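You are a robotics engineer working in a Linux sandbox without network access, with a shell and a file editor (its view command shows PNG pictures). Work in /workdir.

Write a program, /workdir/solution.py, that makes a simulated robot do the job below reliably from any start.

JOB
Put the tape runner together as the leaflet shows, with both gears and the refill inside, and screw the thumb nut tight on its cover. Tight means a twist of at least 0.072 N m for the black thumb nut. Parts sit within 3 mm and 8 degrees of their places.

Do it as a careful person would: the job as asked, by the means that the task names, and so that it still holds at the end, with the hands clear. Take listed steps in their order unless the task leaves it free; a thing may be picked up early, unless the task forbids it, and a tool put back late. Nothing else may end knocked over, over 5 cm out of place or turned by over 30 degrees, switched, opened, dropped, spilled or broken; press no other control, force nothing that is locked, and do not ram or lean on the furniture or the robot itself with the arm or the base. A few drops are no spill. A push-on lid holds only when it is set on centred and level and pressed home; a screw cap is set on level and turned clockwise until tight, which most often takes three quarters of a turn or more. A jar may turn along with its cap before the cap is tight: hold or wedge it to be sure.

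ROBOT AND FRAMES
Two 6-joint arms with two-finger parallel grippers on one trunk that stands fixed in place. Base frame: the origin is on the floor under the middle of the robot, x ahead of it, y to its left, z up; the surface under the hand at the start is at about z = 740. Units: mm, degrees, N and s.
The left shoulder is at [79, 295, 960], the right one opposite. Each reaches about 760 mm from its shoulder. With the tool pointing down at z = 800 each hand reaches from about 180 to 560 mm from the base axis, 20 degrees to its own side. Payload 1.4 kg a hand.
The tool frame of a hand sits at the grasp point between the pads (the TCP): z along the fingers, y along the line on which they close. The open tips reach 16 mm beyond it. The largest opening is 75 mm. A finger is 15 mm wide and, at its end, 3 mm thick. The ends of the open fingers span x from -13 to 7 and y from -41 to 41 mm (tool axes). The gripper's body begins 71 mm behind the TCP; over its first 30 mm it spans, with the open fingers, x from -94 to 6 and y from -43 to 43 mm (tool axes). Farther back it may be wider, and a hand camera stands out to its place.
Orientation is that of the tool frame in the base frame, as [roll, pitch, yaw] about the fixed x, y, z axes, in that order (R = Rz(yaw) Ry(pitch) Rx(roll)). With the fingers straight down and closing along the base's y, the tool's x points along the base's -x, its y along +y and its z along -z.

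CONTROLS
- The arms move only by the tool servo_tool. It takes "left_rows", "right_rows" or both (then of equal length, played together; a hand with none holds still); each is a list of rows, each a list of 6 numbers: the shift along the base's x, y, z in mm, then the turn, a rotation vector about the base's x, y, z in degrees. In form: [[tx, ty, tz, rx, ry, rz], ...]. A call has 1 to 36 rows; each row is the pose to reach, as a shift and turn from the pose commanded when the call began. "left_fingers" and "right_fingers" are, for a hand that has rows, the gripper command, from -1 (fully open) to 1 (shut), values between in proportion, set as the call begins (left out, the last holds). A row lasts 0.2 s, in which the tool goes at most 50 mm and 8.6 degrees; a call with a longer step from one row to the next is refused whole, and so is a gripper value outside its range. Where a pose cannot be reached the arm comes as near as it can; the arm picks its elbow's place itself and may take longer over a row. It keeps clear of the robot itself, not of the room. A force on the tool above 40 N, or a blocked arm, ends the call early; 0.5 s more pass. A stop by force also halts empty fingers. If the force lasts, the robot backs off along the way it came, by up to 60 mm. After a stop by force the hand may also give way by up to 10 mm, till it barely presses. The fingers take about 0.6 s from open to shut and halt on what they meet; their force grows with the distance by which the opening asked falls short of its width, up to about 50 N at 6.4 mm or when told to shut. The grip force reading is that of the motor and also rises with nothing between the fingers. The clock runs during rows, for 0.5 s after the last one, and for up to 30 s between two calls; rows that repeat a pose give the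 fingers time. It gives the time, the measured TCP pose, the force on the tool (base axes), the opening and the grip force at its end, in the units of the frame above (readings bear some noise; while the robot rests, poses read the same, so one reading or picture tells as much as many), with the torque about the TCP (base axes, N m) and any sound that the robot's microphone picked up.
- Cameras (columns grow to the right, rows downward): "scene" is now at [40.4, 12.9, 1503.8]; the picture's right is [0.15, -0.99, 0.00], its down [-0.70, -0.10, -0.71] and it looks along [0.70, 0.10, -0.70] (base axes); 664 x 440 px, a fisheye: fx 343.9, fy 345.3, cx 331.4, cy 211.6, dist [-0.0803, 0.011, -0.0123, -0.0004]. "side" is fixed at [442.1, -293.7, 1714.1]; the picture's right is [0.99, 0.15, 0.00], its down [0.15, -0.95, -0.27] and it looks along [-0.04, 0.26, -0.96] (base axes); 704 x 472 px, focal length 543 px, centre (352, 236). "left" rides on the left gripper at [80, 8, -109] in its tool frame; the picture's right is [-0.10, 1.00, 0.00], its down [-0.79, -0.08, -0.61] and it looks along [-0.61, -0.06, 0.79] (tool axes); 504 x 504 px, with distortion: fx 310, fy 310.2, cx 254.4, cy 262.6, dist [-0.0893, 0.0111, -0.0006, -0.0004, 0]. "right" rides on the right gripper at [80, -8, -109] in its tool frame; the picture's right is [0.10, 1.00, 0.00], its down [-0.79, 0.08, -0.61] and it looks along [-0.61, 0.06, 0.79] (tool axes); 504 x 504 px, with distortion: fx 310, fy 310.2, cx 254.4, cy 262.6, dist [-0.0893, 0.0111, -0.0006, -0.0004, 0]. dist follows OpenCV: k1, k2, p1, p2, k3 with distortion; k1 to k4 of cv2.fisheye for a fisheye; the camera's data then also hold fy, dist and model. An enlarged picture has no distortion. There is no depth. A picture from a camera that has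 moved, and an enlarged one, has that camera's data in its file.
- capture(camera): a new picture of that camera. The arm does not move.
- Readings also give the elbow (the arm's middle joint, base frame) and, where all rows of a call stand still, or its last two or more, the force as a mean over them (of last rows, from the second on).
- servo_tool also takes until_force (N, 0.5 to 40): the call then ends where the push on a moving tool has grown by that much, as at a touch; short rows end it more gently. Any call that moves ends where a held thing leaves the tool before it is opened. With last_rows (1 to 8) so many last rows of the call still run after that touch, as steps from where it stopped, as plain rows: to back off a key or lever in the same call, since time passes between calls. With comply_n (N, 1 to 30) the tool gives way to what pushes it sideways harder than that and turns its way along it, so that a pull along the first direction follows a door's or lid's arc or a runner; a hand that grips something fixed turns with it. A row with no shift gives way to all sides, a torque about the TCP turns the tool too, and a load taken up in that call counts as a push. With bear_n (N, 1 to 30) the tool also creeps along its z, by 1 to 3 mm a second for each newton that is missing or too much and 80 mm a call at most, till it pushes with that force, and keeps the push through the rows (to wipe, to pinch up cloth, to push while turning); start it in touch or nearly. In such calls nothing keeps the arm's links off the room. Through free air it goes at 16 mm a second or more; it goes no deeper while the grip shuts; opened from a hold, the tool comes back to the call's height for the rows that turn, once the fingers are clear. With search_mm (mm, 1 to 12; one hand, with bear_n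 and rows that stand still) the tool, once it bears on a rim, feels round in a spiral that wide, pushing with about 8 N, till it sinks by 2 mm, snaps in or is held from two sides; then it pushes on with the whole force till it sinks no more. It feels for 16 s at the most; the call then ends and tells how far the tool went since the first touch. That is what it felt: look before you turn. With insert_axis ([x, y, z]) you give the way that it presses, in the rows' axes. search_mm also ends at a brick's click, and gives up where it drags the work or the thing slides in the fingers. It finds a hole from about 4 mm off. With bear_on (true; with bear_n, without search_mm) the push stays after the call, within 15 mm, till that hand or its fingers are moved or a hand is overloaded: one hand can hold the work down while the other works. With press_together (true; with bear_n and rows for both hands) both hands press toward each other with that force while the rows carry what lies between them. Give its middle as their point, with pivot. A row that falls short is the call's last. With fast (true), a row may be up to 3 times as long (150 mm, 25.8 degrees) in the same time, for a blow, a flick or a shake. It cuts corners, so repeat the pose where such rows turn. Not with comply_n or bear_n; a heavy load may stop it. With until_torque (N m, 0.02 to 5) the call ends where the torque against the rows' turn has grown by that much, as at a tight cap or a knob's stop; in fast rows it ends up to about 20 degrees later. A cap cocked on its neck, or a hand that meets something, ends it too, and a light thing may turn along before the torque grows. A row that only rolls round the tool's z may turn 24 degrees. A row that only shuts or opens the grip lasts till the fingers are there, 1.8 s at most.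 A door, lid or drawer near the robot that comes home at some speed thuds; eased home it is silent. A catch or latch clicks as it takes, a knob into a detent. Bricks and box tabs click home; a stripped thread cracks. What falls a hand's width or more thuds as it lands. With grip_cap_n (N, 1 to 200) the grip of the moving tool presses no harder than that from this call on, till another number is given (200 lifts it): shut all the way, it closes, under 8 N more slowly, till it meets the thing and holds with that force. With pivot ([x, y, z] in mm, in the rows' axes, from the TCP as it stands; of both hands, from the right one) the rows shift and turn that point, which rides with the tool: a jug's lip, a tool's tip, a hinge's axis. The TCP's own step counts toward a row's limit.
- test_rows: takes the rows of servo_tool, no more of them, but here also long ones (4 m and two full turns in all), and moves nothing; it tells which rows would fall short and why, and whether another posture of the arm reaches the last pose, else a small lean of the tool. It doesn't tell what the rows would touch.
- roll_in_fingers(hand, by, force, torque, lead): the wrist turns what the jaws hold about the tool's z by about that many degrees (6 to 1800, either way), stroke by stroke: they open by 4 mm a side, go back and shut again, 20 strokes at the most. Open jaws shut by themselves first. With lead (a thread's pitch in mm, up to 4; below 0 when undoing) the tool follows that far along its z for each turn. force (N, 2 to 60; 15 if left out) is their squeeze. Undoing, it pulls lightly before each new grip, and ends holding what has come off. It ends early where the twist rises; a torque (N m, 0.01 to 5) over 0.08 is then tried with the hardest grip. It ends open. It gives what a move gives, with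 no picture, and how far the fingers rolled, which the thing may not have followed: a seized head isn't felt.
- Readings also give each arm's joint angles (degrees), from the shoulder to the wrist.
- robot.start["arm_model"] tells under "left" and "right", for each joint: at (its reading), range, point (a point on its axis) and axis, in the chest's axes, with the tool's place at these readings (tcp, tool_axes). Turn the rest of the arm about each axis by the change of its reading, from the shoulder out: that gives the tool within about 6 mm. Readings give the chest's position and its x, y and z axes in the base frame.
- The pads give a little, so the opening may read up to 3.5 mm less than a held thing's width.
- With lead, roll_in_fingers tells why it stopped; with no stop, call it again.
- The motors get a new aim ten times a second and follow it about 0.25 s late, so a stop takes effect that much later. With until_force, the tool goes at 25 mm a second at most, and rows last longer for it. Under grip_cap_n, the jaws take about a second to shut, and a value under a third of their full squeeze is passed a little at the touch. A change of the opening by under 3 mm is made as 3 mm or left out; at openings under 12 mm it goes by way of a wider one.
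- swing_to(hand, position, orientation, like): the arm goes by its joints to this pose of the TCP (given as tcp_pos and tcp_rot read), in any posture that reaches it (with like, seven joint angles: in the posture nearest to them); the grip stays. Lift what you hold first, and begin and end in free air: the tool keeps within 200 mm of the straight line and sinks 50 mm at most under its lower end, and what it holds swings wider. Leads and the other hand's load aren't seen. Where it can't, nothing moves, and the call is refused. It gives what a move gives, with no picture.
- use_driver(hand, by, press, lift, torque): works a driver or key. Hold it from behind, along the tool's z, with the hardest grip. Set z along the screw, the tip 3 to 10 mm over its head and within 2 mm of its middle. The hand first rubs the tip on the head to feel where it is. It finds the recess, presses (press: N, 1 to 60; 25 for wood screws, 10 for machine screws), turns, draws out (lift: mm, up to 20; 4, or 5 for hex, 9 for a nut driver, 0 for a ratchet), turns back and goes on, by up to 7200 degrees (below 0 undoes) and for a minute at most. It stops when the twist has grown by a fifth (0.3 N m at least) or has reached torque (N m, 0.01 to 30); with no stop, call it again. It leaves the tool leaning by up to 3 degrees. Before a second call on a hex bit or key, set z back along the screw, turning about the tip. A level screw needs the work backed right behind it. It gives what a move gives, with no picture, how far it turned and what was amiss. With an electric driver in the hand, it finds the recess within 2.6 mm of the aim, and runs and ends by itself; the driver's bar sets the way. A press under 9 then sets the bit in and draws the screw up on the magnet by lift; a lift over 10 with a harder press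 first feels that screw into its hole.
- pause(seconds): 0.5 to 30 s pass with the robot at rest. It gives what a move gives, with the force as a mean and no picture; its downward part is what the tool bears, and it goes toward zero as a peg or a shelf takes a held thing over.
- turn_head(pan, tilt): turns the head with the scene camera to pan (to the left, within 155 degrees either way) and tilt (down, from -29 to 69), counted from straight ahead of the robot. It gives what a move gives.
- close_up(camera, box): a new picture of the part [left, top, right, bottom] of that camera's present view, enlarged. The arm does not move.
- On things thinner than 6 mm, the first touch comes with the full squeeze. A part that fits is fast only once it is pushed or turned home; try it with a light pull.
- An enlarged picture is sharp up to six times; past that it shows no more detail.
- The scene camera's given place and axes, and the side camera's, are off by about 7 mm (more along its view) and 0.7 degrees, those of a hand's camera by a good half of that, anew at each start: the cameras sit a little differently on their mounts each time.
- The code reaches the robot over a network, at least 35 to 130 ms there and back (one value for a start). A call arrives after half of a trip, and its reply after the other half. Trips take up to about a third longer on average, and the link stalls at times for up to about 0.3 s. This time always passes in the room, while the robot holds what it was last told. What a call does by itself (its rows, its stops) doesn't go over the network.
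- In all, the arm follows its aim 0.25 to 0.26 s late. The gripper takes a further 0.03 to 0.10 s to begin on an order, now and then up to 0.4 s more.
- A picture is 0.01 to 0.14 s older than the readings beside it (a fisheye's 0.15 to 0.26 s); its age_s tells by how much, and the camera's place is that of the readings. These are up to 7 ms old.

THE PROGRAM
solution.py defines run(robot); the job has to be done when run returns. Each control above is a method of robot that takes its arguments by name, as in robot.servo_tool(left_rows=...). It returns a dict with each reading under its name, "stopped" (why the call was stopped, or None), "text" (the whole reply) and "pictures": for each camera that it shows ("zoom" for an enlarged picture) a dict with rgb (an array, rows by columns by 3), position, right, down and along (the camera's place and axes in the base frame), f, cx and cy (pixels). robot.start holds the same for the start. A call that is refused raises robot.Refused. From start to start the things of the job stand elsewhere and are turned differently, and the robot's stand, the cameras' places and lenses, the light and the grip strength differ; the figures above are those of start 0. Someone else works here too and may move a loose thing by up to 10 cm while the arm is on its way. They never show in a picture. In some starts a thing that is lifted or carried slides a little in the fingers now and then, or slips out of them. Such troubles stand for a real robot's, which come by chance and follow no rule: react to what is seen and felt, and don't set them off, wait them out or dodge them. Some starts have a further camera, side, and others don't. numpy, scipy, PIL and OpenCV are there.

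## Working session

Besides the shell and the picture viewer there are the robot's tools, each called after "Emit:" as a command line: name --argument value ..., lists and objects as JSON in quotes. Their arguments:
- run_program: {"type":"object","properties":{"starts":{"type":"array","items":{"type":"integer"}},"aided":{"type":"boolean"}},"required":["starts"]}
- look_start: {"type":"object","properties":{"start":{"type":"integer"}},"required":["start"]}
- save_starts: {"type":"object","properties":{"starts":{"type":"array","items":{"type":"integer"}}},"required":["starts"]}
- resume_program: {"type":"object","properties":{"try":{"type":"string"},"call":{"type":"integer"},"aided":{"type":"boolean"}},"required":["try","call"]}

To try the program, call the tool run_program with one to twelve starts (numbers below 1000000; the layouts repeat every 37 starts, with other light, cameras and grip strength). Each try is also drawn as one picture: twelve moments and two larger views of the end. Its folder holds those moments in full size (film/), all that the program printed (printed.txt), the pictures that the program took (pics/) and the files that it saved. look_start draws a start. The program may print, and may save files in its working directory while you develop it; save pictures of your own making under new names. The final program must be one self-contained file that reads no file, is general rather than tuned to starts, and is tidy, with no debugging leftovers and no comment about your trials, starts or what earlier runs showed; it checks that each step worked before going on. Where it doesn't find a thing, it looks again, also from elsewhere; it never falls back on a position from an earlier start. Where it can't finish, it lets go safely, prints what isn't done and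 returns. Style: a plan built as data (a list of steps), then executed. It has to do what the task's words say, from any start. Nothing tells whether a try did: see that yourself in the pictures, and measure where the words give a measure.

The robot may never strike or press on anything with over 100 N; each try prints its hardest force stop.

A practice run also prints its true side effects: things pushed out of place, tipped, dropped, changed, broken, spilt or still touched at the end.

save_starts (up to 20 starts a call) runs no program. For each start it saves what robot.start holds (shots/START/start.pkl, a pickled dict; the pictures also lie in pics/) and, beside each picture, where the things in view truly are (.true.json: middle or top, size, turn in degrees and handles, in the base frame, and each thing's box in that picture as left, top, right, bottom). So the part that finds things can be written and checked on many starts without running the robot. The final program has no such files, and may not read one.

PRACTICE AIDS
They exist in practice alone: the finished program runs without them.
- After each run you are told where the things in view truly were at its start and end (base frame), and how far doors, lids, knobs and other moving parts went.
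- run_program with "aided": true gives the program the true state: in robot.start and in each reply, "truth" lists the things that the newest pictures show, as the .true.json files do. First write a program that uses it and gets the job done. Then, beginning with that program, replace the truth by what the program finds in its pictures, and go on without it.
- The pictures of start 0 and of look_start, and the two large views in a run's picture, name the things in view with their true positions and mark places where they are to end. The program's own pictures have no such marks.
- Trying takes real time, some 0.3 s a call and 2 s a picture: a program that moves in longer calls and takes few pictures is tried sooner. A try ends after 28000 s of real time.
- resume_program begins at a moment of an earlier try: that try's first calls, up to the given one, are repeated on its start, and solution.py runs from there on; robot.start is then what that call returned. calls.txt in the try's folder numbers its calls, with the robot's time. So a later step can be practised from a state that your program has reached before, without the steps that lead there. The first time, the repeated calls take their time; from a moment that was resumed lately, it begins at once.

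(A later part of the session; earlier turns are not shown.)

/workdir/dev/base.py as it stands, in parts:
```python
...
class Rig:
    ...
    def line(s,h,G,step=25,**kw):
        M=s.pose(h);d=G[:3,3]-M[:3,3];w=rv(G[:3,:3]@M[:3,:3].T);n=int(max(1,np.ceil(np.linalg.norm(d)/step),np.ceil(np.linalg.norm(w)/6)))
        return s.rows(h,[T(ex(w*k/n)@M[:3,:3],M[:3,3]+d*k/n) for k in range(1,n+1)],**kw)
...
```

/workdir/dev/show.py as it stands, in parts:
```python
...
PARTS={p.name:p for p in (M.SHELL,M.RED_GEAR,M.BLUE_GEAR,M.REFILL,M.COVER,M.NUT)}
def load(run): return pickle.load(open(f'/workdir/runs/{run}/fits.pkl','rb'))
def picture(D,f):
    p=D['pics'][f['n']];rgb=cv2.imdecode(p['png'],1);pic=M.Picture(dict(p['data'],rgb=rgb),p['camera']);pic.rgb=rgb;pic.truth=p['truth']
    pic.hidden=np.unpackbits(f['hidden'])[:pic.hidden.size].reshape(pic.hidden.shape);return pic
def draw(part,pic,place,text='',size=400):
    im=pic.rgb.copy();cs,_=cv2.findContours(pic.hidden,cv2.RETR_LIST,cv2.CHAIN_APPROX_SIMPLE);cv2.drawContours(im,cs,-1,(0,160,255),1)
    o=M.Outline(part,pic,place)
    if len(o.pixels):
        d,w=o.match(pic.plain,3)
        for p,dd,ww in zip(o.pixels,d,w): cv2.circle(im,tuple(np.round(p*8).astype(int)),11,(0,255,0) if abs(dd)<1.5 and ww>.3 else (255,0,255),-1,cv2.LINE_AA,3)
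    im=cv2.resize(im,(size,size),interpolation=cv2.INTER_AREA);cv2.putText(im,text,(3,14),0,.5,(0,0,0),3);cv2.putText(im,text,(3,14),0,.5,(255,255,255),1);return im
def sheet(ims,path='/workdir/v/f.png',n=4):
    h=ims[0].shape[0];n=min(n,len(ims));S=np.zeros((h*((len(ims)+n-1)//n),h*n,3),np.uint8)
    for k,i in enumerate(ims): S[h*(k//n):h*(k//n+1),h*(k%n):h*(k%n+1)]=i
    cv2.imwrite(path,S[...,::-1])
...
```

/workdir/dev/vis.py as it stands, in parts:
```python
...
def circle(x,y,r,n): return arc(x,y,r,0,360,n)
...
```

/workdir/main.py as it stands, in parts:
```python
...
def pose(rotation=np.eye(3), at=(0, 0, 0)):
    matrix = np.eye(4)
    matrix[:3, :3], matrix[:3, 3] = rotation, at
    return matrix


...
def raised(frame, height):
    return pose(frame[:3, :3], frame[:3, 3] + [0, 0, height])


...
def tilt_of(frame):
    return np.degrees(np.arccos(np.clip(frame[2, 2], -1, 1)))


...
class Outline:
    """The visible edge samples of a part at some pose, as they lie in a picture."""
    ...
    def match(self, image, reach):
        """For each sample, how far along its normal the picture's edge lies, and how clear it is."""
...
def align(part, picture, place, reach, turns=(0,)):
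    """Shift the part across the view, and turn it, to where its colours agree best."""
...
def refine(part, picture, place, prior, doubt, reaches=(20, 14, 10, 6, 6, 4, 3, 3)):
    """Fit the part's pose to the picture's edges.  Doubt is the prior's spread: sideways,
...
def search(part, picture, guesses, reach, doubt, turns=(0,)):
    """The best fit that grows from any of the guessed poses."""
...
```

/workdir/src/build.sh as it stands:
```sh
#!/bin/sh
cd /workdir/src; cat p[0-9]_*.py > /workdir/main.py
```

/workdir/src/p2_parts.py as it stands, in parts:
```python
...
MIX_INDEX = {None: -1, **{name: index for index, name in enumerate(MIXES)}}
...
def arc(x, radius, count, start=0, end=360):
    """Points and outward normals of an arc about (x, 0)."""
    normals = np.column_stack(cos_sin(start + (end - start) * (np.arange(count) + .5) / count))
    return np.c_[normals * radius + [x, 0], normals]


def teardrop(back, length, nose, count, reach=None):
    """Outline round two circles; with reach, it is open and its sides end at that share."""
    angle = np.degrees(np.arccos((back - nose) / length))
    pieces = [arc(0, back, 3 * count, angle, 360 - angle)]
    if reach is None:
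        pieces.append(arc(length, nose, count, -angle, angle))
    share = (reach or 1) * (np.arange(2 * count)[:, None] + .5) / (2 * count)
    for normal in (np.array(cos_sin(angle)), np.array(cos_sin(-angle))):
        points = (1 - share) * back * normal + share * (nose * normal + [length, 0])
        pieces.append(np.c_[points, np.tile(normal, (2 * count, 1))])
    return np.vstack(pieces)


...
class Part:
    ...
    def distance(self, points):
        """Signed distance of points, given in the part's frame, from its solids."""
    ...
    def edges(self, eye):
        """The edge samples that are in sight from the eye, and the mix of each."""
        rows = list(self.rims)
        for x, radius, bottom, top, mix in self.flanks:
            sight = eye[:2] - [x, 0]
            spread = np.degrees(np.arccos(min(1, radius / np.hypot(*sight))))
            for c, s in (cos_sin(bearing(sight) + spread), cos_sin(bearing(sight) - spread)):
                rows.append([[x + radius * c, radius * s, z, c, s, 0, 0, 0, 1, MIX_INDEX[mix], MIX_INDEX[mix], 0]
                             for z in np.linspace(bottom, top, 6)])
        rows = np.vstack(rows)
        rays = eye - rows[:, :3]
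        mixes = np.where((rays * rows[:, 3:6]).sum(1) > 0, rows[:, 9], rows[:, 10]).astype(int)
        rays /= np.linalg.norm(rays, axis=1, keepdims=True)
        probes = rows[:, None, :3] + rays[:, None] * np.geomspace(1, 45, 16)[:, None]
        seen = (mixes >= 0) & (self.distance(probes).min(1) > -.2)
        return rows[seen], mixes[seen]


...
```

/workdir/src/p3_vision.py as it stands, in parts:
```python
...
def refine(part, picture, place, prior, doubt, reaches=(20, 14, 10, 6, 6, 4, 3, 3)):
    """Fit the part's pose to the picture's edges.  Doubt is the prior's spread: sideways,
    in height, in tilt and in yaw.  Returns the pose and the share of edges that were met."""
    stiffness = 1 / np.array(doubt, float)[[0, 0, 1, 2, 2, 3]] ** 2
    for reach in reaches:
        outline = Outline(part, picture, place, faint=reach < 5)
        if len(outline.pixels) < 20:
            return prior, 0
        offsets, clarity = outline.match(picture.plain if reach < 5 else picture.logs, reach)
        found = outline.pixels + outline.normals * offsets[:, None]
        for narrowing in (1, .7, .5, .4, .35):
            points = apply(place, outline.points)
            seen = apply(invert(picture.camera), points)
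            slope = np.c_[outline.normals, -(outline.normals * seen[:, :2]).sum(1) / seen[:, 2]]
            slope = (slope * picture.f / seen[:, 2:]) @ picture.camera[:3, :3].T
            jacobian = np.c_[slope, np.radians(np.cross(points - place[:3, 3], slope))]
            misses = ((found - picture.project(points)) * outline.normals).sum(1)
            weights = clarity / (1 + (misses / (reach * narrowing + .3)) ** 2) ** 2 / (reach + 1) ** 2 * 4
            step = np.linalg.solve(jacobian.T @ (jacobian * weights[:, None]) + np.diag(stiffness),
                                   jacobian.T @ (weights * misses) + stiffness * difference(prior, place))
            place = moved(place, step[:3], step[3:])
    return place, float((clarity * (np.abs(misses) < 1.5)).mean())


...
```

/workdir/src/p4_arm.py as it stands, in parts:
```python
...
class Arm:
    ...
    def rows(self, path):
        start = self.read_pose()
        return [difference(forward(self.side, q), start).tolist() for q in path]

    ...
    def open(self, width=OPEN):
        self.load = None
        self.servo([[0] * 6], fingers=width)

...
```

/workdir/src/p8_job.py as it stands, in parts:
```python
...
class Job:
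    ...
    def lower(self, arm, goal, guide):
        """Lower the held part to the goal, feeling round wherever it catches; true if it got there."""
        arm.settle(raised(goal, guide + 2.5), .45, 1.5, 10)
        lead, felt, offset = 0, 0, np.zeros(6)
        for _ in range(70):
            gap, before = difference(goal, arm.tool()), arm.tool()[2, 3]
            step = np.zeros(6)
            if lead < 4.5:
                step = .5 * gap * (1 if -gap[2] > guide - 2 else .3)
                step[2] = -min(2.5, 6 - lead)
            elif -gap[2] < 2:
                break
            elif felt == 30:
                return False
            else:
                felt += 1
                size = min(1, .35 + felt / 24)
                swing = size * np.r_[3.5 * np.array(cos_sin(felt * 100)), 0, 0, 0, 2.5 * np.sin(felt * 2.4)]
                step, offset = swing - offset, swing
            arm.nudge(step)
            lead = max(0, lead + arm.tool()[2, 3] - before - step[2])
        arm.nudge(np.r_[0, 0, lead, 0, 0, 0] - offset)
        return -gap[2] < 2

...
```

```bash
cd /workdir; cut -c1-190 runs/010_start38/dbg.txt | grep -v "^  " ; wc -l main.py
```

```text
[0] prepare ['shell'] t=0
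[7]   identify shell q=0.68 [435.9 113.3 748.9] yaw -89.5 tilt 0.1 
[8]   identify shell q=0.20 [682.1 -36.6 749. ] yaw -92.3 tilt 0.0 
[9]   identify shell q=0.26 [424.  53. 749.] yaw 67.6 tilt 0.0 
[10]   identify red gear q=0.69 [364.5 149.5 749. ] yaw 3.4 tilt 0.4 | true mid-est [-5.5 -8.5  0. ] yaw 165.0 tilt 0
[11]   identify blue gear q=0.76 [ 401.9 -241.1  749. ] yaw -0.6 tilt 1.0 | true mid-est [ -4.8 -11.9  -9. ] yaw -143.0 tilt 0
[12]   identify blue gear q=0.20 [437.4  44.2 749. ] yaw 1.5 tilt 13.0 | true mid-est [ -41.8 -298.    -8.8] yaw -143.0 tilt 0
[13]   identify blue gear q=0.34 [320.7  67.7 749. ] yaw 4.6 tilt 7.9 | true mid-est [  77.2 -320.3   -8.9] yaw -143.0 tilt 0
[14]   identify refill q=0.10 [ 518.5 -129.4  749. ] yaw 33.2 tilt 2.0 | true mid-est [  0.5 261.9  -7.8] yaw -96.0 tilt 0
[15]   identify refill q=0.97 [551.4 194.3 749. ] yaw -96.9 tilt 2.7 | true mid-est [  1.8  -7.2 -10.6] yaw -96.0 tilt 0
[16]   identify refill q=0.05 [ 474.3 -117.3  749. ] yaw 54.2 tilt 2.8 | true mid-est [ 53.8 240.3  -7.2] yaw -96.0 tilt 0
[17]   identify cover q=0.90 [501.9 -78.3 748.9] yaw -53.9 tilt 0.8 | true mid-est [ -8.3 -10.    0.4] yaw -55.0 tilt 0
[18]   identify cover q=0.25 [ 528.6 -137.8  749. ] yaw 102.3 tilt 4.4 | true mid-est [-12.   -0.5   0.2] yaw -55.0 tilt 0
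[19]   identify cover q=0.50 [426.9 109.6 749. ] yaw -93.1 tilt 6.6 | true mid-est [  84.9 -193.8   -2.8] yaw -55.0 tilt 0
[20]   identify thumb nut q=0.57 [319.8  67.5 749. ] yaw 5.0 tilt 7.2 | true mid-est [-6.2 -8.3  0. ] yaw -23.0 tilt 0
[21]   identify thumb nut q=0.24 [180.2 497.1 749. ] yaw 3.4 tilt 5.6 | true mid-est [ 133.2 -438.     0. ] yaw -23.0 tilt 0
[22]   identify thumb nut q=0.50 [ 399.  -239.4  749. ] yaw 0.6 tilt 12.4 | true mid-est [-87.  298.8   0.1] yaw -23.0 tilt 0
[25]   calibrate shell q=0.89 [429.9 102.1 759.5] yaw -89.0 tilt 2.1 | true mid-est [  0.1   1.9 -11.4] yaw -90.0 tilt 0
[25]   cal left n=1 tips=0 misfit 0.03 zero [-0.   0.3  0.1  1.5 -0.8 -0.9] mount [  79.8    8.3 -109. ] base [14.8  4.  -7.4]
[29]   calibrate shell q=0.72 [437.3 111.  749.6] yaw -89.5 tilt 1.6 | true mid-est [-7.9 -7.  -1.3] yaw -90.0 tilt 0
[29]   cal left n=2 tips=0 misfit 0.34 zero [-0.  -0.   0.1  0.9 -1.  -0.6] mount [  76.7    6.  -108.8] base [ 14.2  12.  -10. ]
[32]   calibrate shell q=0.82 [433.8 110.8 748.1] yaw -89.5 tilt 0.7 | true mid-est [-3.9 -7.  -0.1] yaw -90.0 tilt 0
[32]   cal left n=3 tips=0 misfit 0.39 zero [-0.   0.1  0.6  0.4 -1.3 -1.9] mount [  76.7    5.3 -102.7] base [18.6  2.6 -1.7]
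[35]   calibrate shell q=0.80 [436.6 114.8 748. ] yaw -89.1 tilt 0.4 | true mid-est [ -7.1 -10.8   0.2] yaw -90.0 tilt 0
[37]   cal left n=4 tips=2 misfit 0.61 zero [-0.   0.1  0.8 -0.3 -1.5 -2.1] mount [ 77.3   5.1 -99.8] base [15.5 10.6  2.2]
[40]   calibrate shell q=0.90 [435.5 113.6 748.9] yaw -89.4 tilt 0.5 | true mid-est [-5.9 -9.6 -0.7] yaw -90.0 tilt 0
[40]   cal left n=5 tips=2 misfit 0.62 zero [-0.  -0.1  1.  -0.3 -1.5 -2.1] mount [ 77.4   5.4 -99.7] base [16.1 12.5  0.7]
[43]   calibrate shell q=0.79 [434.7 112.2 749. ] yaw -89.6 tilt 0.2 | true mid-est [-4.9 -8.2 -0.7] yaw -90.0 tilt 0
[43]   cal left n=6 tips=2 misfit 0.68 zero [-0.  -0.2  0.9 -0.3 -1.4 -1.9] mount [ 77.3   5.6 -99.6] base [14.9 15.7  0.3]
[47]   calibrate shell q=0.79 [435.6 113.  748.7] yaw -89.6 tilt 0.1 | true mid-est [-5.7 -8.9 -0.4] yaw -90.0 tilt 0
[47]   cal left n=7 tips=2 misfit 0.65 zero [-0.  -0.3  0.9 -0.3 -1.5 -1.9] mount [ 77.3   5.6 -99.6] base [14.9 15.7 -0.3]
[52]   calibrate shell q=0.80 [428.3  95.1 745.9] yaw -88.7 tilt 1.6 | true mid-est [0.9 8.6 1.7] yaw -90.0 tilt 0
[52]   cal right n=1 tips=0 misfit 0.01 zero [ 0.  -0.  -0.1 -1.4 -0.4  0.9] mount [  80.2   -7.  -109.5] base [ 1.9 10.  -0.2]
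[55]   calibrate shell q=0.86 [435.2 113.9 750.4] yaw -89.9 tilt 0.6 | true mid-est [ -5.3 -10.   -2.4] yaw -90.0 tilt 0
[55]   cal right n=2 tips=0 misfit 0.45 zero [ 0.   0.5 -0.  -2.6 -0.3  0.7] mount [  78.7   -6.7 -109.8] base [-3.4  5.3  4.5]
[58]   calibrate shell q=0.72 [437.9 114.2 745.8] yaw -89.0 tilt 2.3 | true mid-est [-8.8 -9.8  3.3] yaw -90.0 tilt 0
[58]   cal right n=3 tips=0 misfit 2.08 zero [-0.1  0.3 -0.  -2.9 -1.6 -1.7] mount [  80.1   -6.  -101.8] base [0.1 6.2 9.3]
[61]   calibrate shell q=0.75 [439.7 111.6 750.6] yaw -89.4 tilt 1.0 | true mid-est [-9.8 -7.7 -2.7] yaw -90.0 tilt 0
[63]   cal right n=4 tips=2 misfit 1.90 zero [-0.   0.3 -0.1 -2.8 -1.   0.4] mount [  79.9   -5.8 -105.9] base [-2.9 -5.   5.3]
[66]   calibrate shell q=0.65 [437.3 113.4 746. ] yaw -89.3 tilt 2.0 | true mid-est [-8.1 -9.2  2.8] yaw -90.0 tilt 0
[66]   cal right n=5 tips=2 misfit 2.15 zero [-0.   0.7 -0.6 -2.6 -0.1  0.3] mount [  79.1   -6.  -106.3] base [-8.4  4.3  7.5]
[69]   calibrate shell q=0.66 [437.7 111.3 751.1] yaw -90.1 tilt 0.7 | true mid-est [-7.6 -7.4 -3.1] yaw -90.0 tilt 0
[69]   cal right n=6 tips=2 misfit 2.19 zero [-0.   0.3 -1.  -1.9 -0.6 -0.3] mount [  79.6   -5.5 -105.9] base [-8.9  4.8  2.8]
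[73]   calibrate shell q=0.72 [435.8 111.3 749.4] yaw -89.8 tilt 0.2 | true mid-est [-5.9 -7.3 -1.2] yaw -90.0 tilt 0
[73]   cal right n=7 tips=2 misfit 2.13 zero [-0.   0.3 -1.1 -1.8 -0.5 -0.4] mount [  79.6   -5.6 -105.8] base [-9.8  7.1  2.9]
[76]   calibrate shell q=0.80 [436.9 111.  749.4] yaw -89.7 tilt 0.3 | true mid-est [-7.  -7.  -1.2] yaw -90.0 tilt 0
[76]   cal right n=8 tips=2 misfit 2.09 zero [-0.   0.3 -1.3 -1.4 -0.5  0. ] mount [  79.6   -5.6 -105.9] base [-7.8  5.8  0.7]
[79]   calibrate shell q=0.73 [435.3 113.3 749.4] yaw -89.6 tilt 0.3 | true mid-est [-5.4 -9.4 -1.2] yaw -90.0 tilt 0
[79]   cal right n=9 tips=2 misfit 2.01 zero [-0.   0.3 -1.2 -1.5 -0.5 -0. ] mount [  79.7   -5.6 -105.9] base [-7.4  6.6  1.1]
[82]   calibrate shell q=0.83 [434.1 113.5 748.7] yaw -89.7 tilt 0.2 | true mid-est [-4.3 -9.5 -0.5] yaw -90.0 tilt 0
[82]   cal right n=10 tips=2 misfit 1.94 zero [-0.   0.4 -1.  -1.9 -0.2  0.2] mount [  79.7   -5.8 -105.8] base [-9.4  7.1  4. ]
[86]   calibrate shell q=0.77 [436.2 111.3 749.2] yaw -89.7 tilt 0.2 | true mid-est [-6.4 -7.2 -0.8] yaw -90.0 tilt 0
[86]   cal right n=11 tips=2 misfit 1.88 zero [-0.   0.4 -0.7 -2.  -0.3  0.1] mount [  79.6   -5.7 -105.7] base [-7.6  7.7  3.9]
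[86] STATE find the shell and calibrate the arms
[86] insert ['red gear'] t=82
[86] locate ['red gear'] t=82
[86]   plans 111 [('left', 0, 0, 0, True), ('left', 15, 0, 0, True)]
[91]   inspect red gear q=0.81 [361.8 149.6 750.2] yaw 3.4 tilt 0.5 | true mid-est [-2.8 -8.6 -1.2] yaw 165.0 tilt 0
[91] pick ['red gear'] t=88
[91]   plans 110 [('left', 0, 0, 0, True), ('left', 15, 0, 0, True)]
[96]   pick red gear q=0.81 [362.5 150.9 750.3] yaw 3.4 tilt 0.5 | true mid-est [-3.6 -9.9 -1.3] yaw 165.0 tilt 0
[97]   settle [ 1.   0.1  0.1 -0.1  0.2 -0.1]
[100]   settle [ 0.1  0.   0.2 -0.  -0.1 -0. ]
[101]   shut 12.4
[103]   sight_load red gear q=0.79 [360.5 151.6 786.1] yaw 3.4 tilt 0.8 | true mid-est [-3.6 -9.6 -2.1] yaw 165.0 tilt 0
[103]   in hand [ 2.1 -0.1 20.6] up [-0.7  0. ] x -0.1
[103] line_up ['left'] t=96
[106]   sight_shell shell q=0.83 [434.5 112.6 748.2] yaw -89.5 tilt 0.2 | true mid-est [-4.8 -8.6  0.1] yaw -90.0 tilt 0
[109]   sight_load red gear q=0.92 [435.  113.1 783.5] yaw -89.9 tilt 0.1 | true mid-est [ -6.  -11.1  -1.5] yaw 71.0 tilt 0
[109]   in hand [ 2.1 -0.1 20.5] up [-0.6 -0. ] x -0.1
[110]   sight_shell shell q=0.29 [434.6 113.2 747.8] yaw -89.5 tilt 0.2 | true mid-est [-4.8 -9.2  0.5] yaw -90.0 tilt 0
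[110] lower ['left'] t=106
[111]     nudge [-0.3  0.1 -4.8  0.   0.1  0.3] -> [-1.4  0.3 27.8  0.3  0.4 -0.1] [-0.1  0.1  0.5]
[112]     nudge [ 1.2 -0.3 -0.3 -0.3 -0.3  0.1] -> [-0.2  0.4 26.8  0.1 -0.   0.2] [0.  0.1 0.9]
[113]     nudge [ 0.1 -0.4  0.6 -0.1  0.  -0.1] -> [-1.4 -1.  26.5  0.2  0.2 -0.1] [-6.   4.9  1.2]
[114]     nudge [ 1.2  0.8  0.8 -0.1 -0.2  0.1] -> [-0.3  0.9 27.1  0.2  0.1  0.1] [-5.1  1.9 -0.7]
[115]     nudge [ 0.2 -0.8  0.3 -0.1 -0.1 -0.1] -> [ 1.6 -0.2 27.  -0.1 -0.4  0.2] [-4.1  1.7  0.5]
[116]     nudge [-1.3  0.2  0.4  0.1  0.4 -0.1] -> [-0.8 -0.5 27.3 -0.  -0.  -0. ] [-0.9  1.4 -0.5]
[117]     nudge [0.7 0.4 0.2 0.  0.  0. ] -> [ 0.2  0.4 27.7 -0.  -0.   0.1] [-1.2  1.9 -0.2]
[118]     nudge [-0.2 -0.4 -0.2  0.   0.  -0.1] -> [ 0.3  0.3 27.7 -0.  -0.   0.1] [-1.3  1.1  0.2]
[119]     nudge [-0.3 -0.3 -0.2  0.   0.  -0.1] -> [ 0.4 -0.2 27.6 -0.  -0.1  0.1] [-1.8  1.1 -0.4]
[119]   settle [-0.4  0.2 -0.1  0.   0.1 -0.1]
[120]     nudge [-0.2  0.1 -2.5  0.   0.1 -0. ] -> [ 0.6 -0.2 27.5 -0.1 -0.1  0.1] [-0.2  0.   0.8]
[121]     nudge [-0.3  0.1 -2.5  0.1  0.1 -0. ] -> [ 0.1 -0.2 26.3 -0.  -0.   0.1] [0.3 0.  0.9]
[122]     nudge [-0.   0.1 -2.3  0.   0.  -0. ] -> [ 0.2  0.2 25.9 -0.1 -0.   0.2] [-6.3  3.1  3.1]
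[123]     nudge [-0.2  1.4  0.   0.   0.   0.7] -> [ 0.6  0.5 26.6 -0.  -0.   0.3] [-1.6  0.4  1.9]
[124]     nudge [-1.2 -1.9  0.   0.   0.  -1.7] -> [ 0.2 -0.7 26.3  0.1 -0.  -0.7] [-1.2  0.1  1.5]
[125]     nudge [ 2.3 -0.9  0.   0.   0.   2. ] -> [ 0.3 -0.8 26.1  0.3 -0.1  0.9] [-4.3  4.6  3.2]
[126]     nudge [ 0.6  2.6  0.   0.   0.  -1.2] -> [ 1.7  1.  25.5  0.3 -0.   0.1] [0.2 0.5 0.9]
[127]     nudge [-2.9  0.1  0.   0.   0.  -0.5] -> [-1.1  0.6 20.6  0.1  0.1 -0.9] [ 5.5 -3.7 -1.3]
[128]     nudge [ 0.2 -0.1 -2.5 -0.  -0.   0.1] -> [-0.9  1.2 19.8  0.1  0.2 -0.7] [-1.1 -0.2  1.5]
[129]     nudge [ 0.1 -0.2 -2.5 -0.  -0.   0.1] -> [-1.   1.1 19.7  0.   0.2 -0.7] [-0.4  0.6  2.5]
[130]     nudge [ 0.2 -0.2 -1.7 -0.  -0.   0.1] -> [-0.4  0.9 17.6 -0.  -0.  -0.4] [-1.3  1.3  1. ]
[131]     nudge [ 0.1 -0.1 -2.1  0.   0.   0.1] -> [-0.6  0.3 14.8  0.   0.1 -0.5] [ 0.9 -0.2  0.1]
[132]     nudge [ 0.1 -0.  -2.5 -0.  -0.   0.1] -> [-0.3  0.7 12.2  0.   0.1 -0.5] [-1.3  0.2  0.8]
[133]     nudge [ 0.  -0.1 -2.5 -0.  -0.   0.1] -> [ 0.  -0.1 10.6 -0.  -0.1 -0.5] [-0.3  0.9 -0.3]
[134]     nudge [-0.   0.  -2.   0.   0.   0.1] -> [-0.1  0.   8.2  0.1 -0.  -0.5] [ 0.2 -0.8  1. ]
[135]     nudge [ 0.  -0.  -2.4 -0.   0.   0.1] -> [ 0.2 -0.4  5.7 -0.  -0.  -0.5] [ 0.3 -0.6  1.2]
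[136]     nudge [-0.   0.1 -2.5  0.   0.   0.1] -> [ 0.2  1.2  2.4 -0.1 -0.  -0. ] [-5.6  2.9  1.3]
[137]     nudge [-0.  -0.2 -2.5  0.   0.   0. ] -> [ 0.1  0.3  2.3 -0.1 -0.1 -0.1] [-1.   1.2  2.2]
[138]     nudge [ 0.4 -3.1  0.   0.   0.   2.2] -> [-0.4 -1.4  2.3  0.1 -0.1  2. ] [-1.1  2.1  2.8]
[139]     nudge [ 3.2  1.1  0.   0.   0.  -2.9] -> [ 0.9 -0.4  2.4  0.3  0.3  0.1] [-0.1  0.3  1.8]
[140]     nudge [-1.7  3.1  0.   0.   0.   2. ] -> [ 0.4 -0.2  2.   0.3  0.   0.9] [-2.9  2.   2.9]
[141]     nudge [-3.  -2.4  0.   0.   0.   0.1] -> [ 0.2 -1.1  2.2  0.1 -0.1  1.1] [ 2.5 -1.3  3.5]
[142]     nudge [ 3.  -2.6  0.   0.   0.  -2.4] -> [ 0.7 -1.2  2.3  0.3 -0.  -0.2] [-1.7  2.9  2. ]
[143]     nudge [2.2 3.6 0.  0.  0.  3.7] -> [1.5 0.7 2.4 0.3 0.2 2.2] [ 1.  -2.1  3. ]
[144]     nudge [-4.1  1.6  0.   0.   0.  -3. ] -> [ 1.1  0.3  2.3  0.1 -0.1  0.1] [ 2.4 -2.5  3. ]
[145]     nudge [-0.9 -4.6  0.   0.   0.   0.6] -> [ 0.1 -0.5  2.2  0.1 -0.   0.3] [-2.2  2.6  2.5]
[146]     nudge [ 4.9 -0.1  0.   0.   0.   2.4] -> [ 1.3 -0.2  2.1  0.5  0.4  2.8] [-8.7  5.7  3.6]
[147]     nudge [-0.8  5.1  0.   0.   0.  -4.3] -> [ 2.3  1.3  2.6  0.1  0.3 -1.3] [ 2.7 -4.8  3.1]
[148]     nudge [-5.  -1.8  0.   0.   0.   4. ] -> [-0.4 -1.2  2.4  0.  -0.2  2. ] [ 3.9 -2.2  0.7]
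[149]     nudge [ 2.7 -4.6  0.   0.   0.  -1.5] -> [ 0.4 -1.8  2.4  0.5  0.3  1.3] [-3.2  3.7  2. ]
[150]     nudge [ 4.1  3.4  0.   0.   0.  -1.9] -> [ 2.4  1.1  2.6  0.5  0.4 -0.1] [-4.4  2.7 -0.8]
[151]     nudge [-4.1  3.4  0.   0.   0.   4.3] -> [ 1.8  0.   2.7 -0.  -0.   2.7] [ 6.6 -4.7  0.5]
[152]     nudge [-2.7 -4.6  0.   0.   0.  -4.4] -> [ 0.6 -1.6  2.8  0.2 -0.1 -0.5] [ 4.1 -1.5  1.6]
[153]     nudge [ 5.  -1.8  0.   0.   0.   2.3] -> [ 1.2 -0.   2.3  0.5  0.3  1.3] [-7.6  5.7  3.6]
[154]     nudge [0.9 5.3 0.  0.  0.  1.1] -> [2.2 0.6 2.4 0.4 0.2 1.7] [ 1.  -2.4  4.2]
[155]     nudge [-5.4 -0.   0.   0.   0.  -3.9] -> [ 1.6  0.3  2.9 -0.2 -0.6 -1.4] [ 6.5 -4.3  0.5]
[156]     nudge [ 0.9 -5.3  0.   0.   0.   4.6] -> [ 0.5 -1.4  2.2  0.1 -0.4  2.7] [-4.4  4.5  3.1]
[157]     nudge [ 5.   1.8  0.   0.   0.  -2.9] -> [ 1.9 -0.2  2.1  0.6  0.2  0.5] [-3.5  2.5  0.7]
[158]     nudge [-2.7  4.6  0.   0.   0.  -0.3] -> [ 2.4  1.   2.5  0.2 -0.3  0.3] [ 2.7 -4.9  3.1]
[159]     nudge [-4.1 -3.4  0.   0.   0.   3.4] -> [ 0.2 -1.1  2.5 -0.1 -0.5  2.7] [ 2.9 -1.1  2.1]
[160]     nudge [ 4.1 -3.4  0.   0.   0.  -4.7] -> [ 1.3 -2.3  2.   0.2 -0.1 -0.6] [-1.7  1.5  4.2]
[161]     nudge [-0.6  3.4  4.8  0.   0.   2.4] -> [ 1.  -0.   3.3  0.4  0.1  0.8] [-2.   2.  -0.3]
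[161]   lower -> True
[161] let_go ['left'] t=168
[164] is_seated ['left', 'red gear'] t=170
[166]   is_seated red gear q=0.68 [435.8 112.8 753.5] yaw -88.8 tilt 0.3 | true mid-est [ -5.9 -11.8  -2.5] yaw 71.0 tilt 0
[166] le "/workdir/dev/dbg.py", line 85, in <lambda>
main.Trouble: the red gear is not in its place

[166] END t=172
1174 main.py
```

```bash
cd /workdir/dev; python show.py 010_start38 58 61 66 69 96 109 110 166
```

```text
(no output)
```

View /workdir/v/f.png

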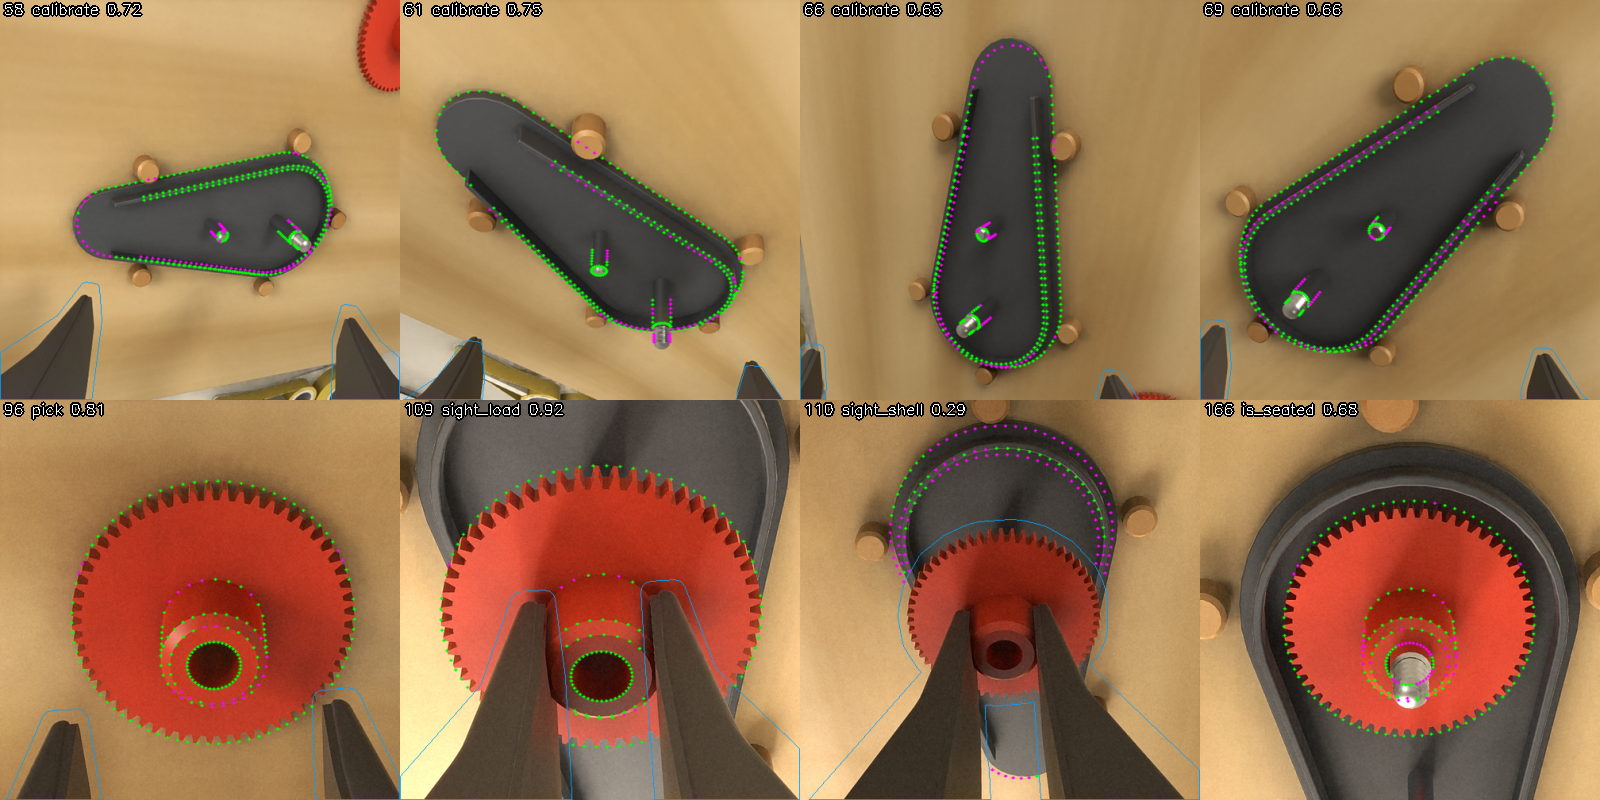

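```bash
cd /workdir/src; python - <<'E'
import re
def sub(f,a,b):
    s=open(f).read();assert s.count(a)==1,(f,a,s.count(a));open(f,'w').write(s.replace(a,b))
sub('p2_parts.py','''        probes = rows[:, None, :3] + rays[:, None] * np.geomspace(1, 45, 16)[:, None]
        seen = (mixes >= 0) & (self.distance(probes).min(1) > -.2)
''','''        probes = rays[:, None] * np.geomspace(1, 45, 16)[:, None]
        seen = (mixes >= 0) & (self.distance(rows[:, None, :3] + probes).min(1) > -.15)
        backed = self.distance(rows[:, None, :3] - probes).min(1) < -.15
        mixes[backed & (mixes == MIX_INDEX[self.colour])] = MIX_INDEX["any"]
''')
sub('p2_parts.py','pieces.append(arc(length, nose, count, -angle, angle))','pieces.append(arc(length, nose, 2 * count, -angle, angle))')
sub('p3_vision.py','''        found = outline.pixels + outline.normals * offsets[:, None]
''','''        found = outline.pixels + outline.normals * offsets[:, None]
        worth = np.where(outline.mixes == MIX_INDEX["any"], .25, 1)
''')
sub('p3_vision.py','weights = clarity / (1','weights = worth * clarity / (1')
sub('p3_vision.py','return place, float((clarity * (np.abs(misses) < 1.5)).mean())','return place, float(np.average(clarity * (np.abs(misses) < 1.5), weights=worth))')
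sub('p8_job.py','''raised(goal, guide + 2.5), .45, 1.5, 10)''','''raised(goal, guide + 3), .6, 2, 8)''')
sub('p8_job.py','''            if lead < 4.5:
                step = .5 * gap * (1 if -gap[2] > guide - 2 else .3)
                step[2] = -min(2.5, 6 - lead)
            elif -gap[2] < 2:
                break
''','''            if lead < 9:
                step = .5 * gap * (1 if -gap[2] > guide - 2 else .3)
                step[2] = -min(3, 11 - lead)
            elif -gap[2] < 1.5 or -gap[2] < 3 and felt >= 4:
                break
''')
sub('p8_job.py','return -gap[2] < 2','return -gap[2] < 3')
E
./build.sh; cat > /workdir/dev/replay.py <<'E'
from show import *
np.set_printoptions(precision=1,suppress=True,linewidth=200)
D=None
for a in sys.argv[1:]:
    if '_start' in a: D=load(a);continue
    for f in D['fits']:
        if a==str(f['n']) or (not a.isdigit() and all(x in f['who']+' '+f['part'] for x in a.split(','))):
            r=getattr(M,f['fn'])(PARTS[f['part']],picture(D,f),*f['a'],**f['k'])
            print(f['n'],f['who'],f['part'],'%.2f->%.2f'%(f['r'][1],r[1]),f['r'][0][:3,3],r[0][:3,3],'tilt %.1f->%.1f'%(M.tilt_of(f['r'][0]),M.tilt_of(r[0])))
E
cd /workdir/dev; python replay.py 010_start38 calibrate sight_ identify,nut identify,cover
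```

```text
25 calibrate shell 0.89->0.89 [429.9 102.1 759.5] [429.9 102.1 759.6] tilt 2.1->2.1
29 calibrate shell 0.72->0.89 [437.3 111.  749.6] [437.3 111.  749.5] tilt 1.6->1.6
32 calibrate shell 0.82->0.85 [433.8 110.8 748.1] [433.8 110.9 748.2] tilt 0.7->0.8
35 calibrate shell 0.80->0.86 [436.6 114.8 748. ] [436.5 114.9 748.2] tilt 0.4->0.4
40 calibrate shell 0.90->0.91 [435.5 113.6 748.9] [435.5 113.6 748.9] tilt 0.5->0.4
43 calibrate shell 0.79->0.77 [434.7 112.2 749. ] [435.1 112.1 747.1] tilt 0.2->1.6
47 calibrate shell 0.79->0.79 [435.6 113.  748.7] [435.5 113.  748.8] tilt 0.1->0.1
52 calibrate shell 0.80->0.85 [428.3  95.1 745.9] [428.2  94.9 745.9] tilt 1.6->2.0
55 calibrate shell 0.86->0.75 [435.2 113.9 750.4] [434.9 113.7 749.7] tilt 0.6->2.5
58 calibrate shell 0.72->0.79 [437.9 114.2 745.8] [436.8 111.3 748.9] tilt 2.3->1.7
61 calibrate shell 0.75->0.82 [439.7 111.6 750.6] [439.7 111.5 750.6] tilt 1.0->1.0
66 calibrate shell 0.65->0.68 [437.3 113.4 746. ] [436.4 111.2 748.3] tilt 2.0->2.4
69 calibrate shell 0.66->0.83 [437.7 111.3 751.1] [437.7 111.3 751.1] tilt 0.7->0.6
73 calibrate shell 0.72->0.78 [435.8 111.3 749.4] [435.8 111.3 749.5] tilt 0.2->0.1
76 calibrate shell 0.80->0.87 [436.9 111.  749.4] [436.9 111.  749.4] tilt 0.3->0.2
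79 calibrate shell 0.73->0.81 [435.3 113.3 749.4] [435.3 113.4 749.3] tilt 0.3->0.3
82 calibrate shell 0.83->0.89 [434.1 113.5 748.7] [434.  113.5 748.9] tilt 0.2->0.2
86 calibrate shell 0.77->0.90 [436.2 111.3 749.2] [436.2 111.3 749.1] tilt 0.2->0.3
103 sight_load red gear 0.79->0.80 [360.5 151.6 786.1] [360.5 151.6 786.1] tilt 0.8->0.7
106 sight_shell shell 0.83->0.83 [434.5 112.6 748.2] [434.5 112.7 748.2] tilt 0.2->0.2
109 sight_load red gear 0.92->0.96 [435.  113.1 783.5] [435.  113.1 783.5] tilt 0.1->0.1
110 sight_shell shell 0.29->0.75 [434.6 113.2 747.8] [435.4 114.3 747.9] tilt 0.2->0.2
20 identify thumb nut 0.57->0.81 [319.8  67.5 749. ] [319.8  67.5 749. ] tilt 7.2->7.9
21 identify thumb nut 0.24->0.39 [180.2 497.1 749. ] [180.3 497.2 749. ] tilt 5.6->6.5
22 identify thumb nut 0.50->0.66 [ 399.  -239.4  749. ] [ 399.1 -239.2  749. ] tilt 12.4->13.0
17 identify cover 0.90->0.96 [501.9 -78.3 748.9] [501.8 -78.3 749. ] tilt 0.8->0.6
18 identify cover 0.25->0.36 [ 528.6 -137.8  749. ] [ 528.2 -136.8  749. ] tilt 4.4->2.9
19 identify cover 0.50->0.52 [426.9 109.6 749. ] [426.9 109.6 749. ] tilt 6.6->7.0
```

```bash
cd /workdir/dev; cat > t1.py <<'E'
from show import *
D=load('010_start38');ims=[]
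for f in D['fits']:
    if f['n'] in (43,55,66):
        pic=picture(D,f);r=M.search(M.SHELL,pic,*f['a']);ims.append(draw(M.SHELL,pic,r[0],f'{r[1]:.2f}',660))
sheet(ims)
E
python t1.py
```

```text
(no output)
```

View /workdir/v/f.png

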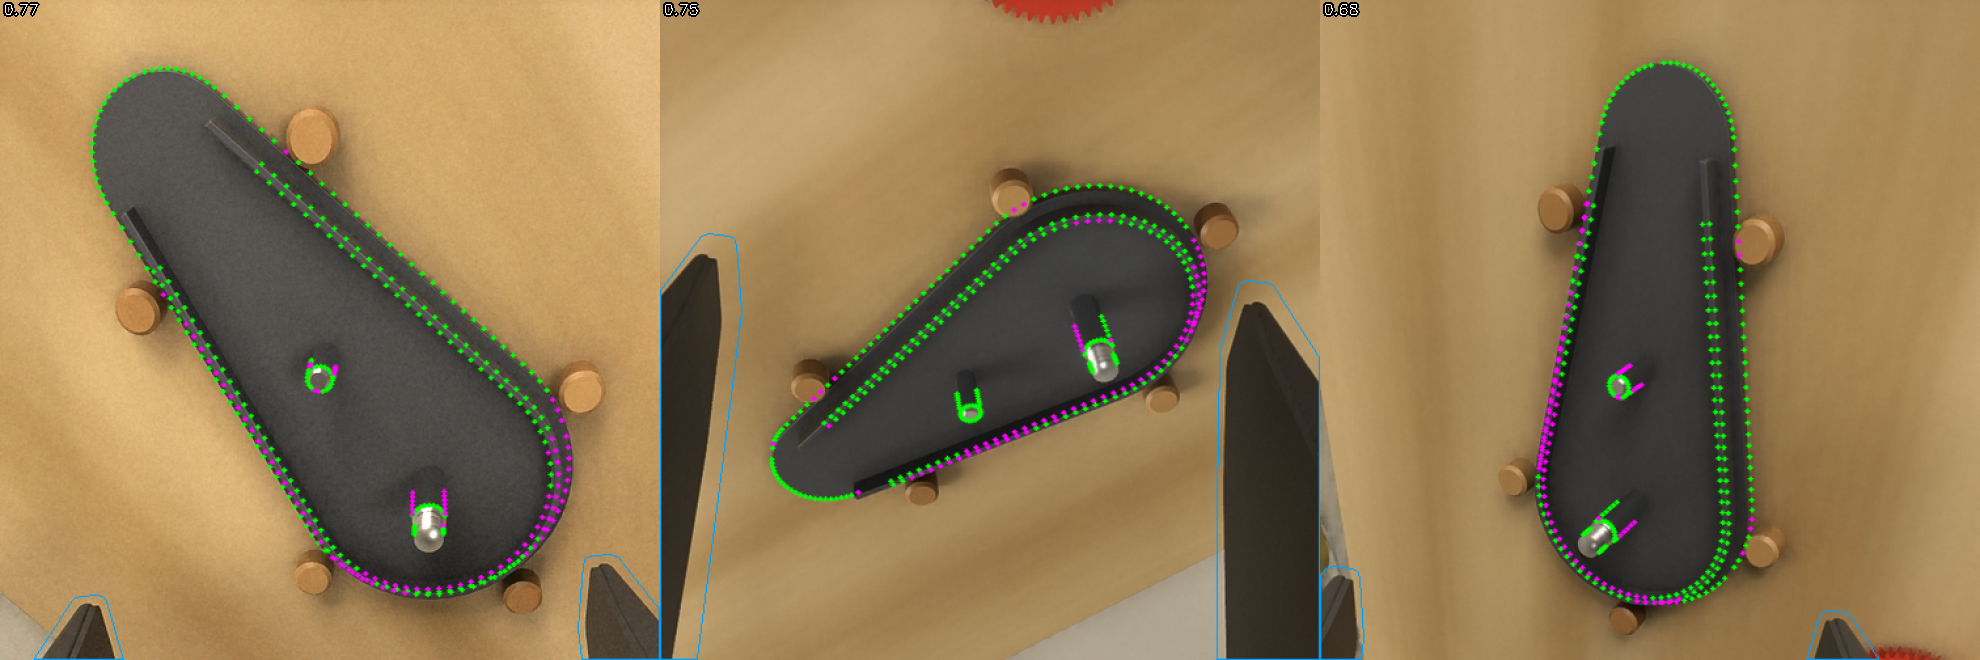

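```bash
cd /workdir/dev; cat > t1.py <<'E'
from show import *
np.set_printoptions(precision=1,suppress=True,linewidth=200)
D=load('010_start38');ims=[]
for f in D['fits']:
    if f['n'] in (55,):
        pic=picture(D,f);g=f['a'][0][0];p=M.align(M.SHELL,pic,g,25,(-6,-3,0,3,6));pr=M.pose(p[:3,:3],g[:3,3])
        for reach in (20,14,10,6,6,4,3,3):
            p,q=M.refine(M.SHELL,pic,p,pr,(40,40,10,10),(reach,));print(reach,p[:3,3],M.tilt_of(p).round(1),round(q,2))
            if reach in (20,10,4):
                im=pic.rgb.copy();im=cv2.resize(im,None,fx=2,fy=2);o=M.Outline(M.SHELL,pic,p,False);d,w=o.match(pic.logs,reach)
                for u,n,dd in zip(o.pixels,o.normals,d):
                    cv2.line(im,tuple((u*2+.5).astype(int)),tuple(((u+n*dd)*2+.5).astype(int)),(255,0,0));cv2.circle(im,tuple((u*2+.5).astype(int)),1,(0,255,0),-1)
                ims.append(im[200:900,150:850])
sheet(ims)
E
python t1.py
```

```text
20 [434.7 113.7 749.9] 3.0 0.79
14 [434.7 113.8 750. ] 3.1 0.82
10 [434.8 113.7 749.7] 3.2 0.82
6 [434.9 113.6 749.5] 3.2 0.85
6 [435.  113.6 749.4] 3.2 0.84
4 [434.9 113.7 749.7] 2.6 0.76
3 [434.9 113.6 749.7] 2.6 0.76
3 [434.9 113.7 749.7] 2.5 0.75
```

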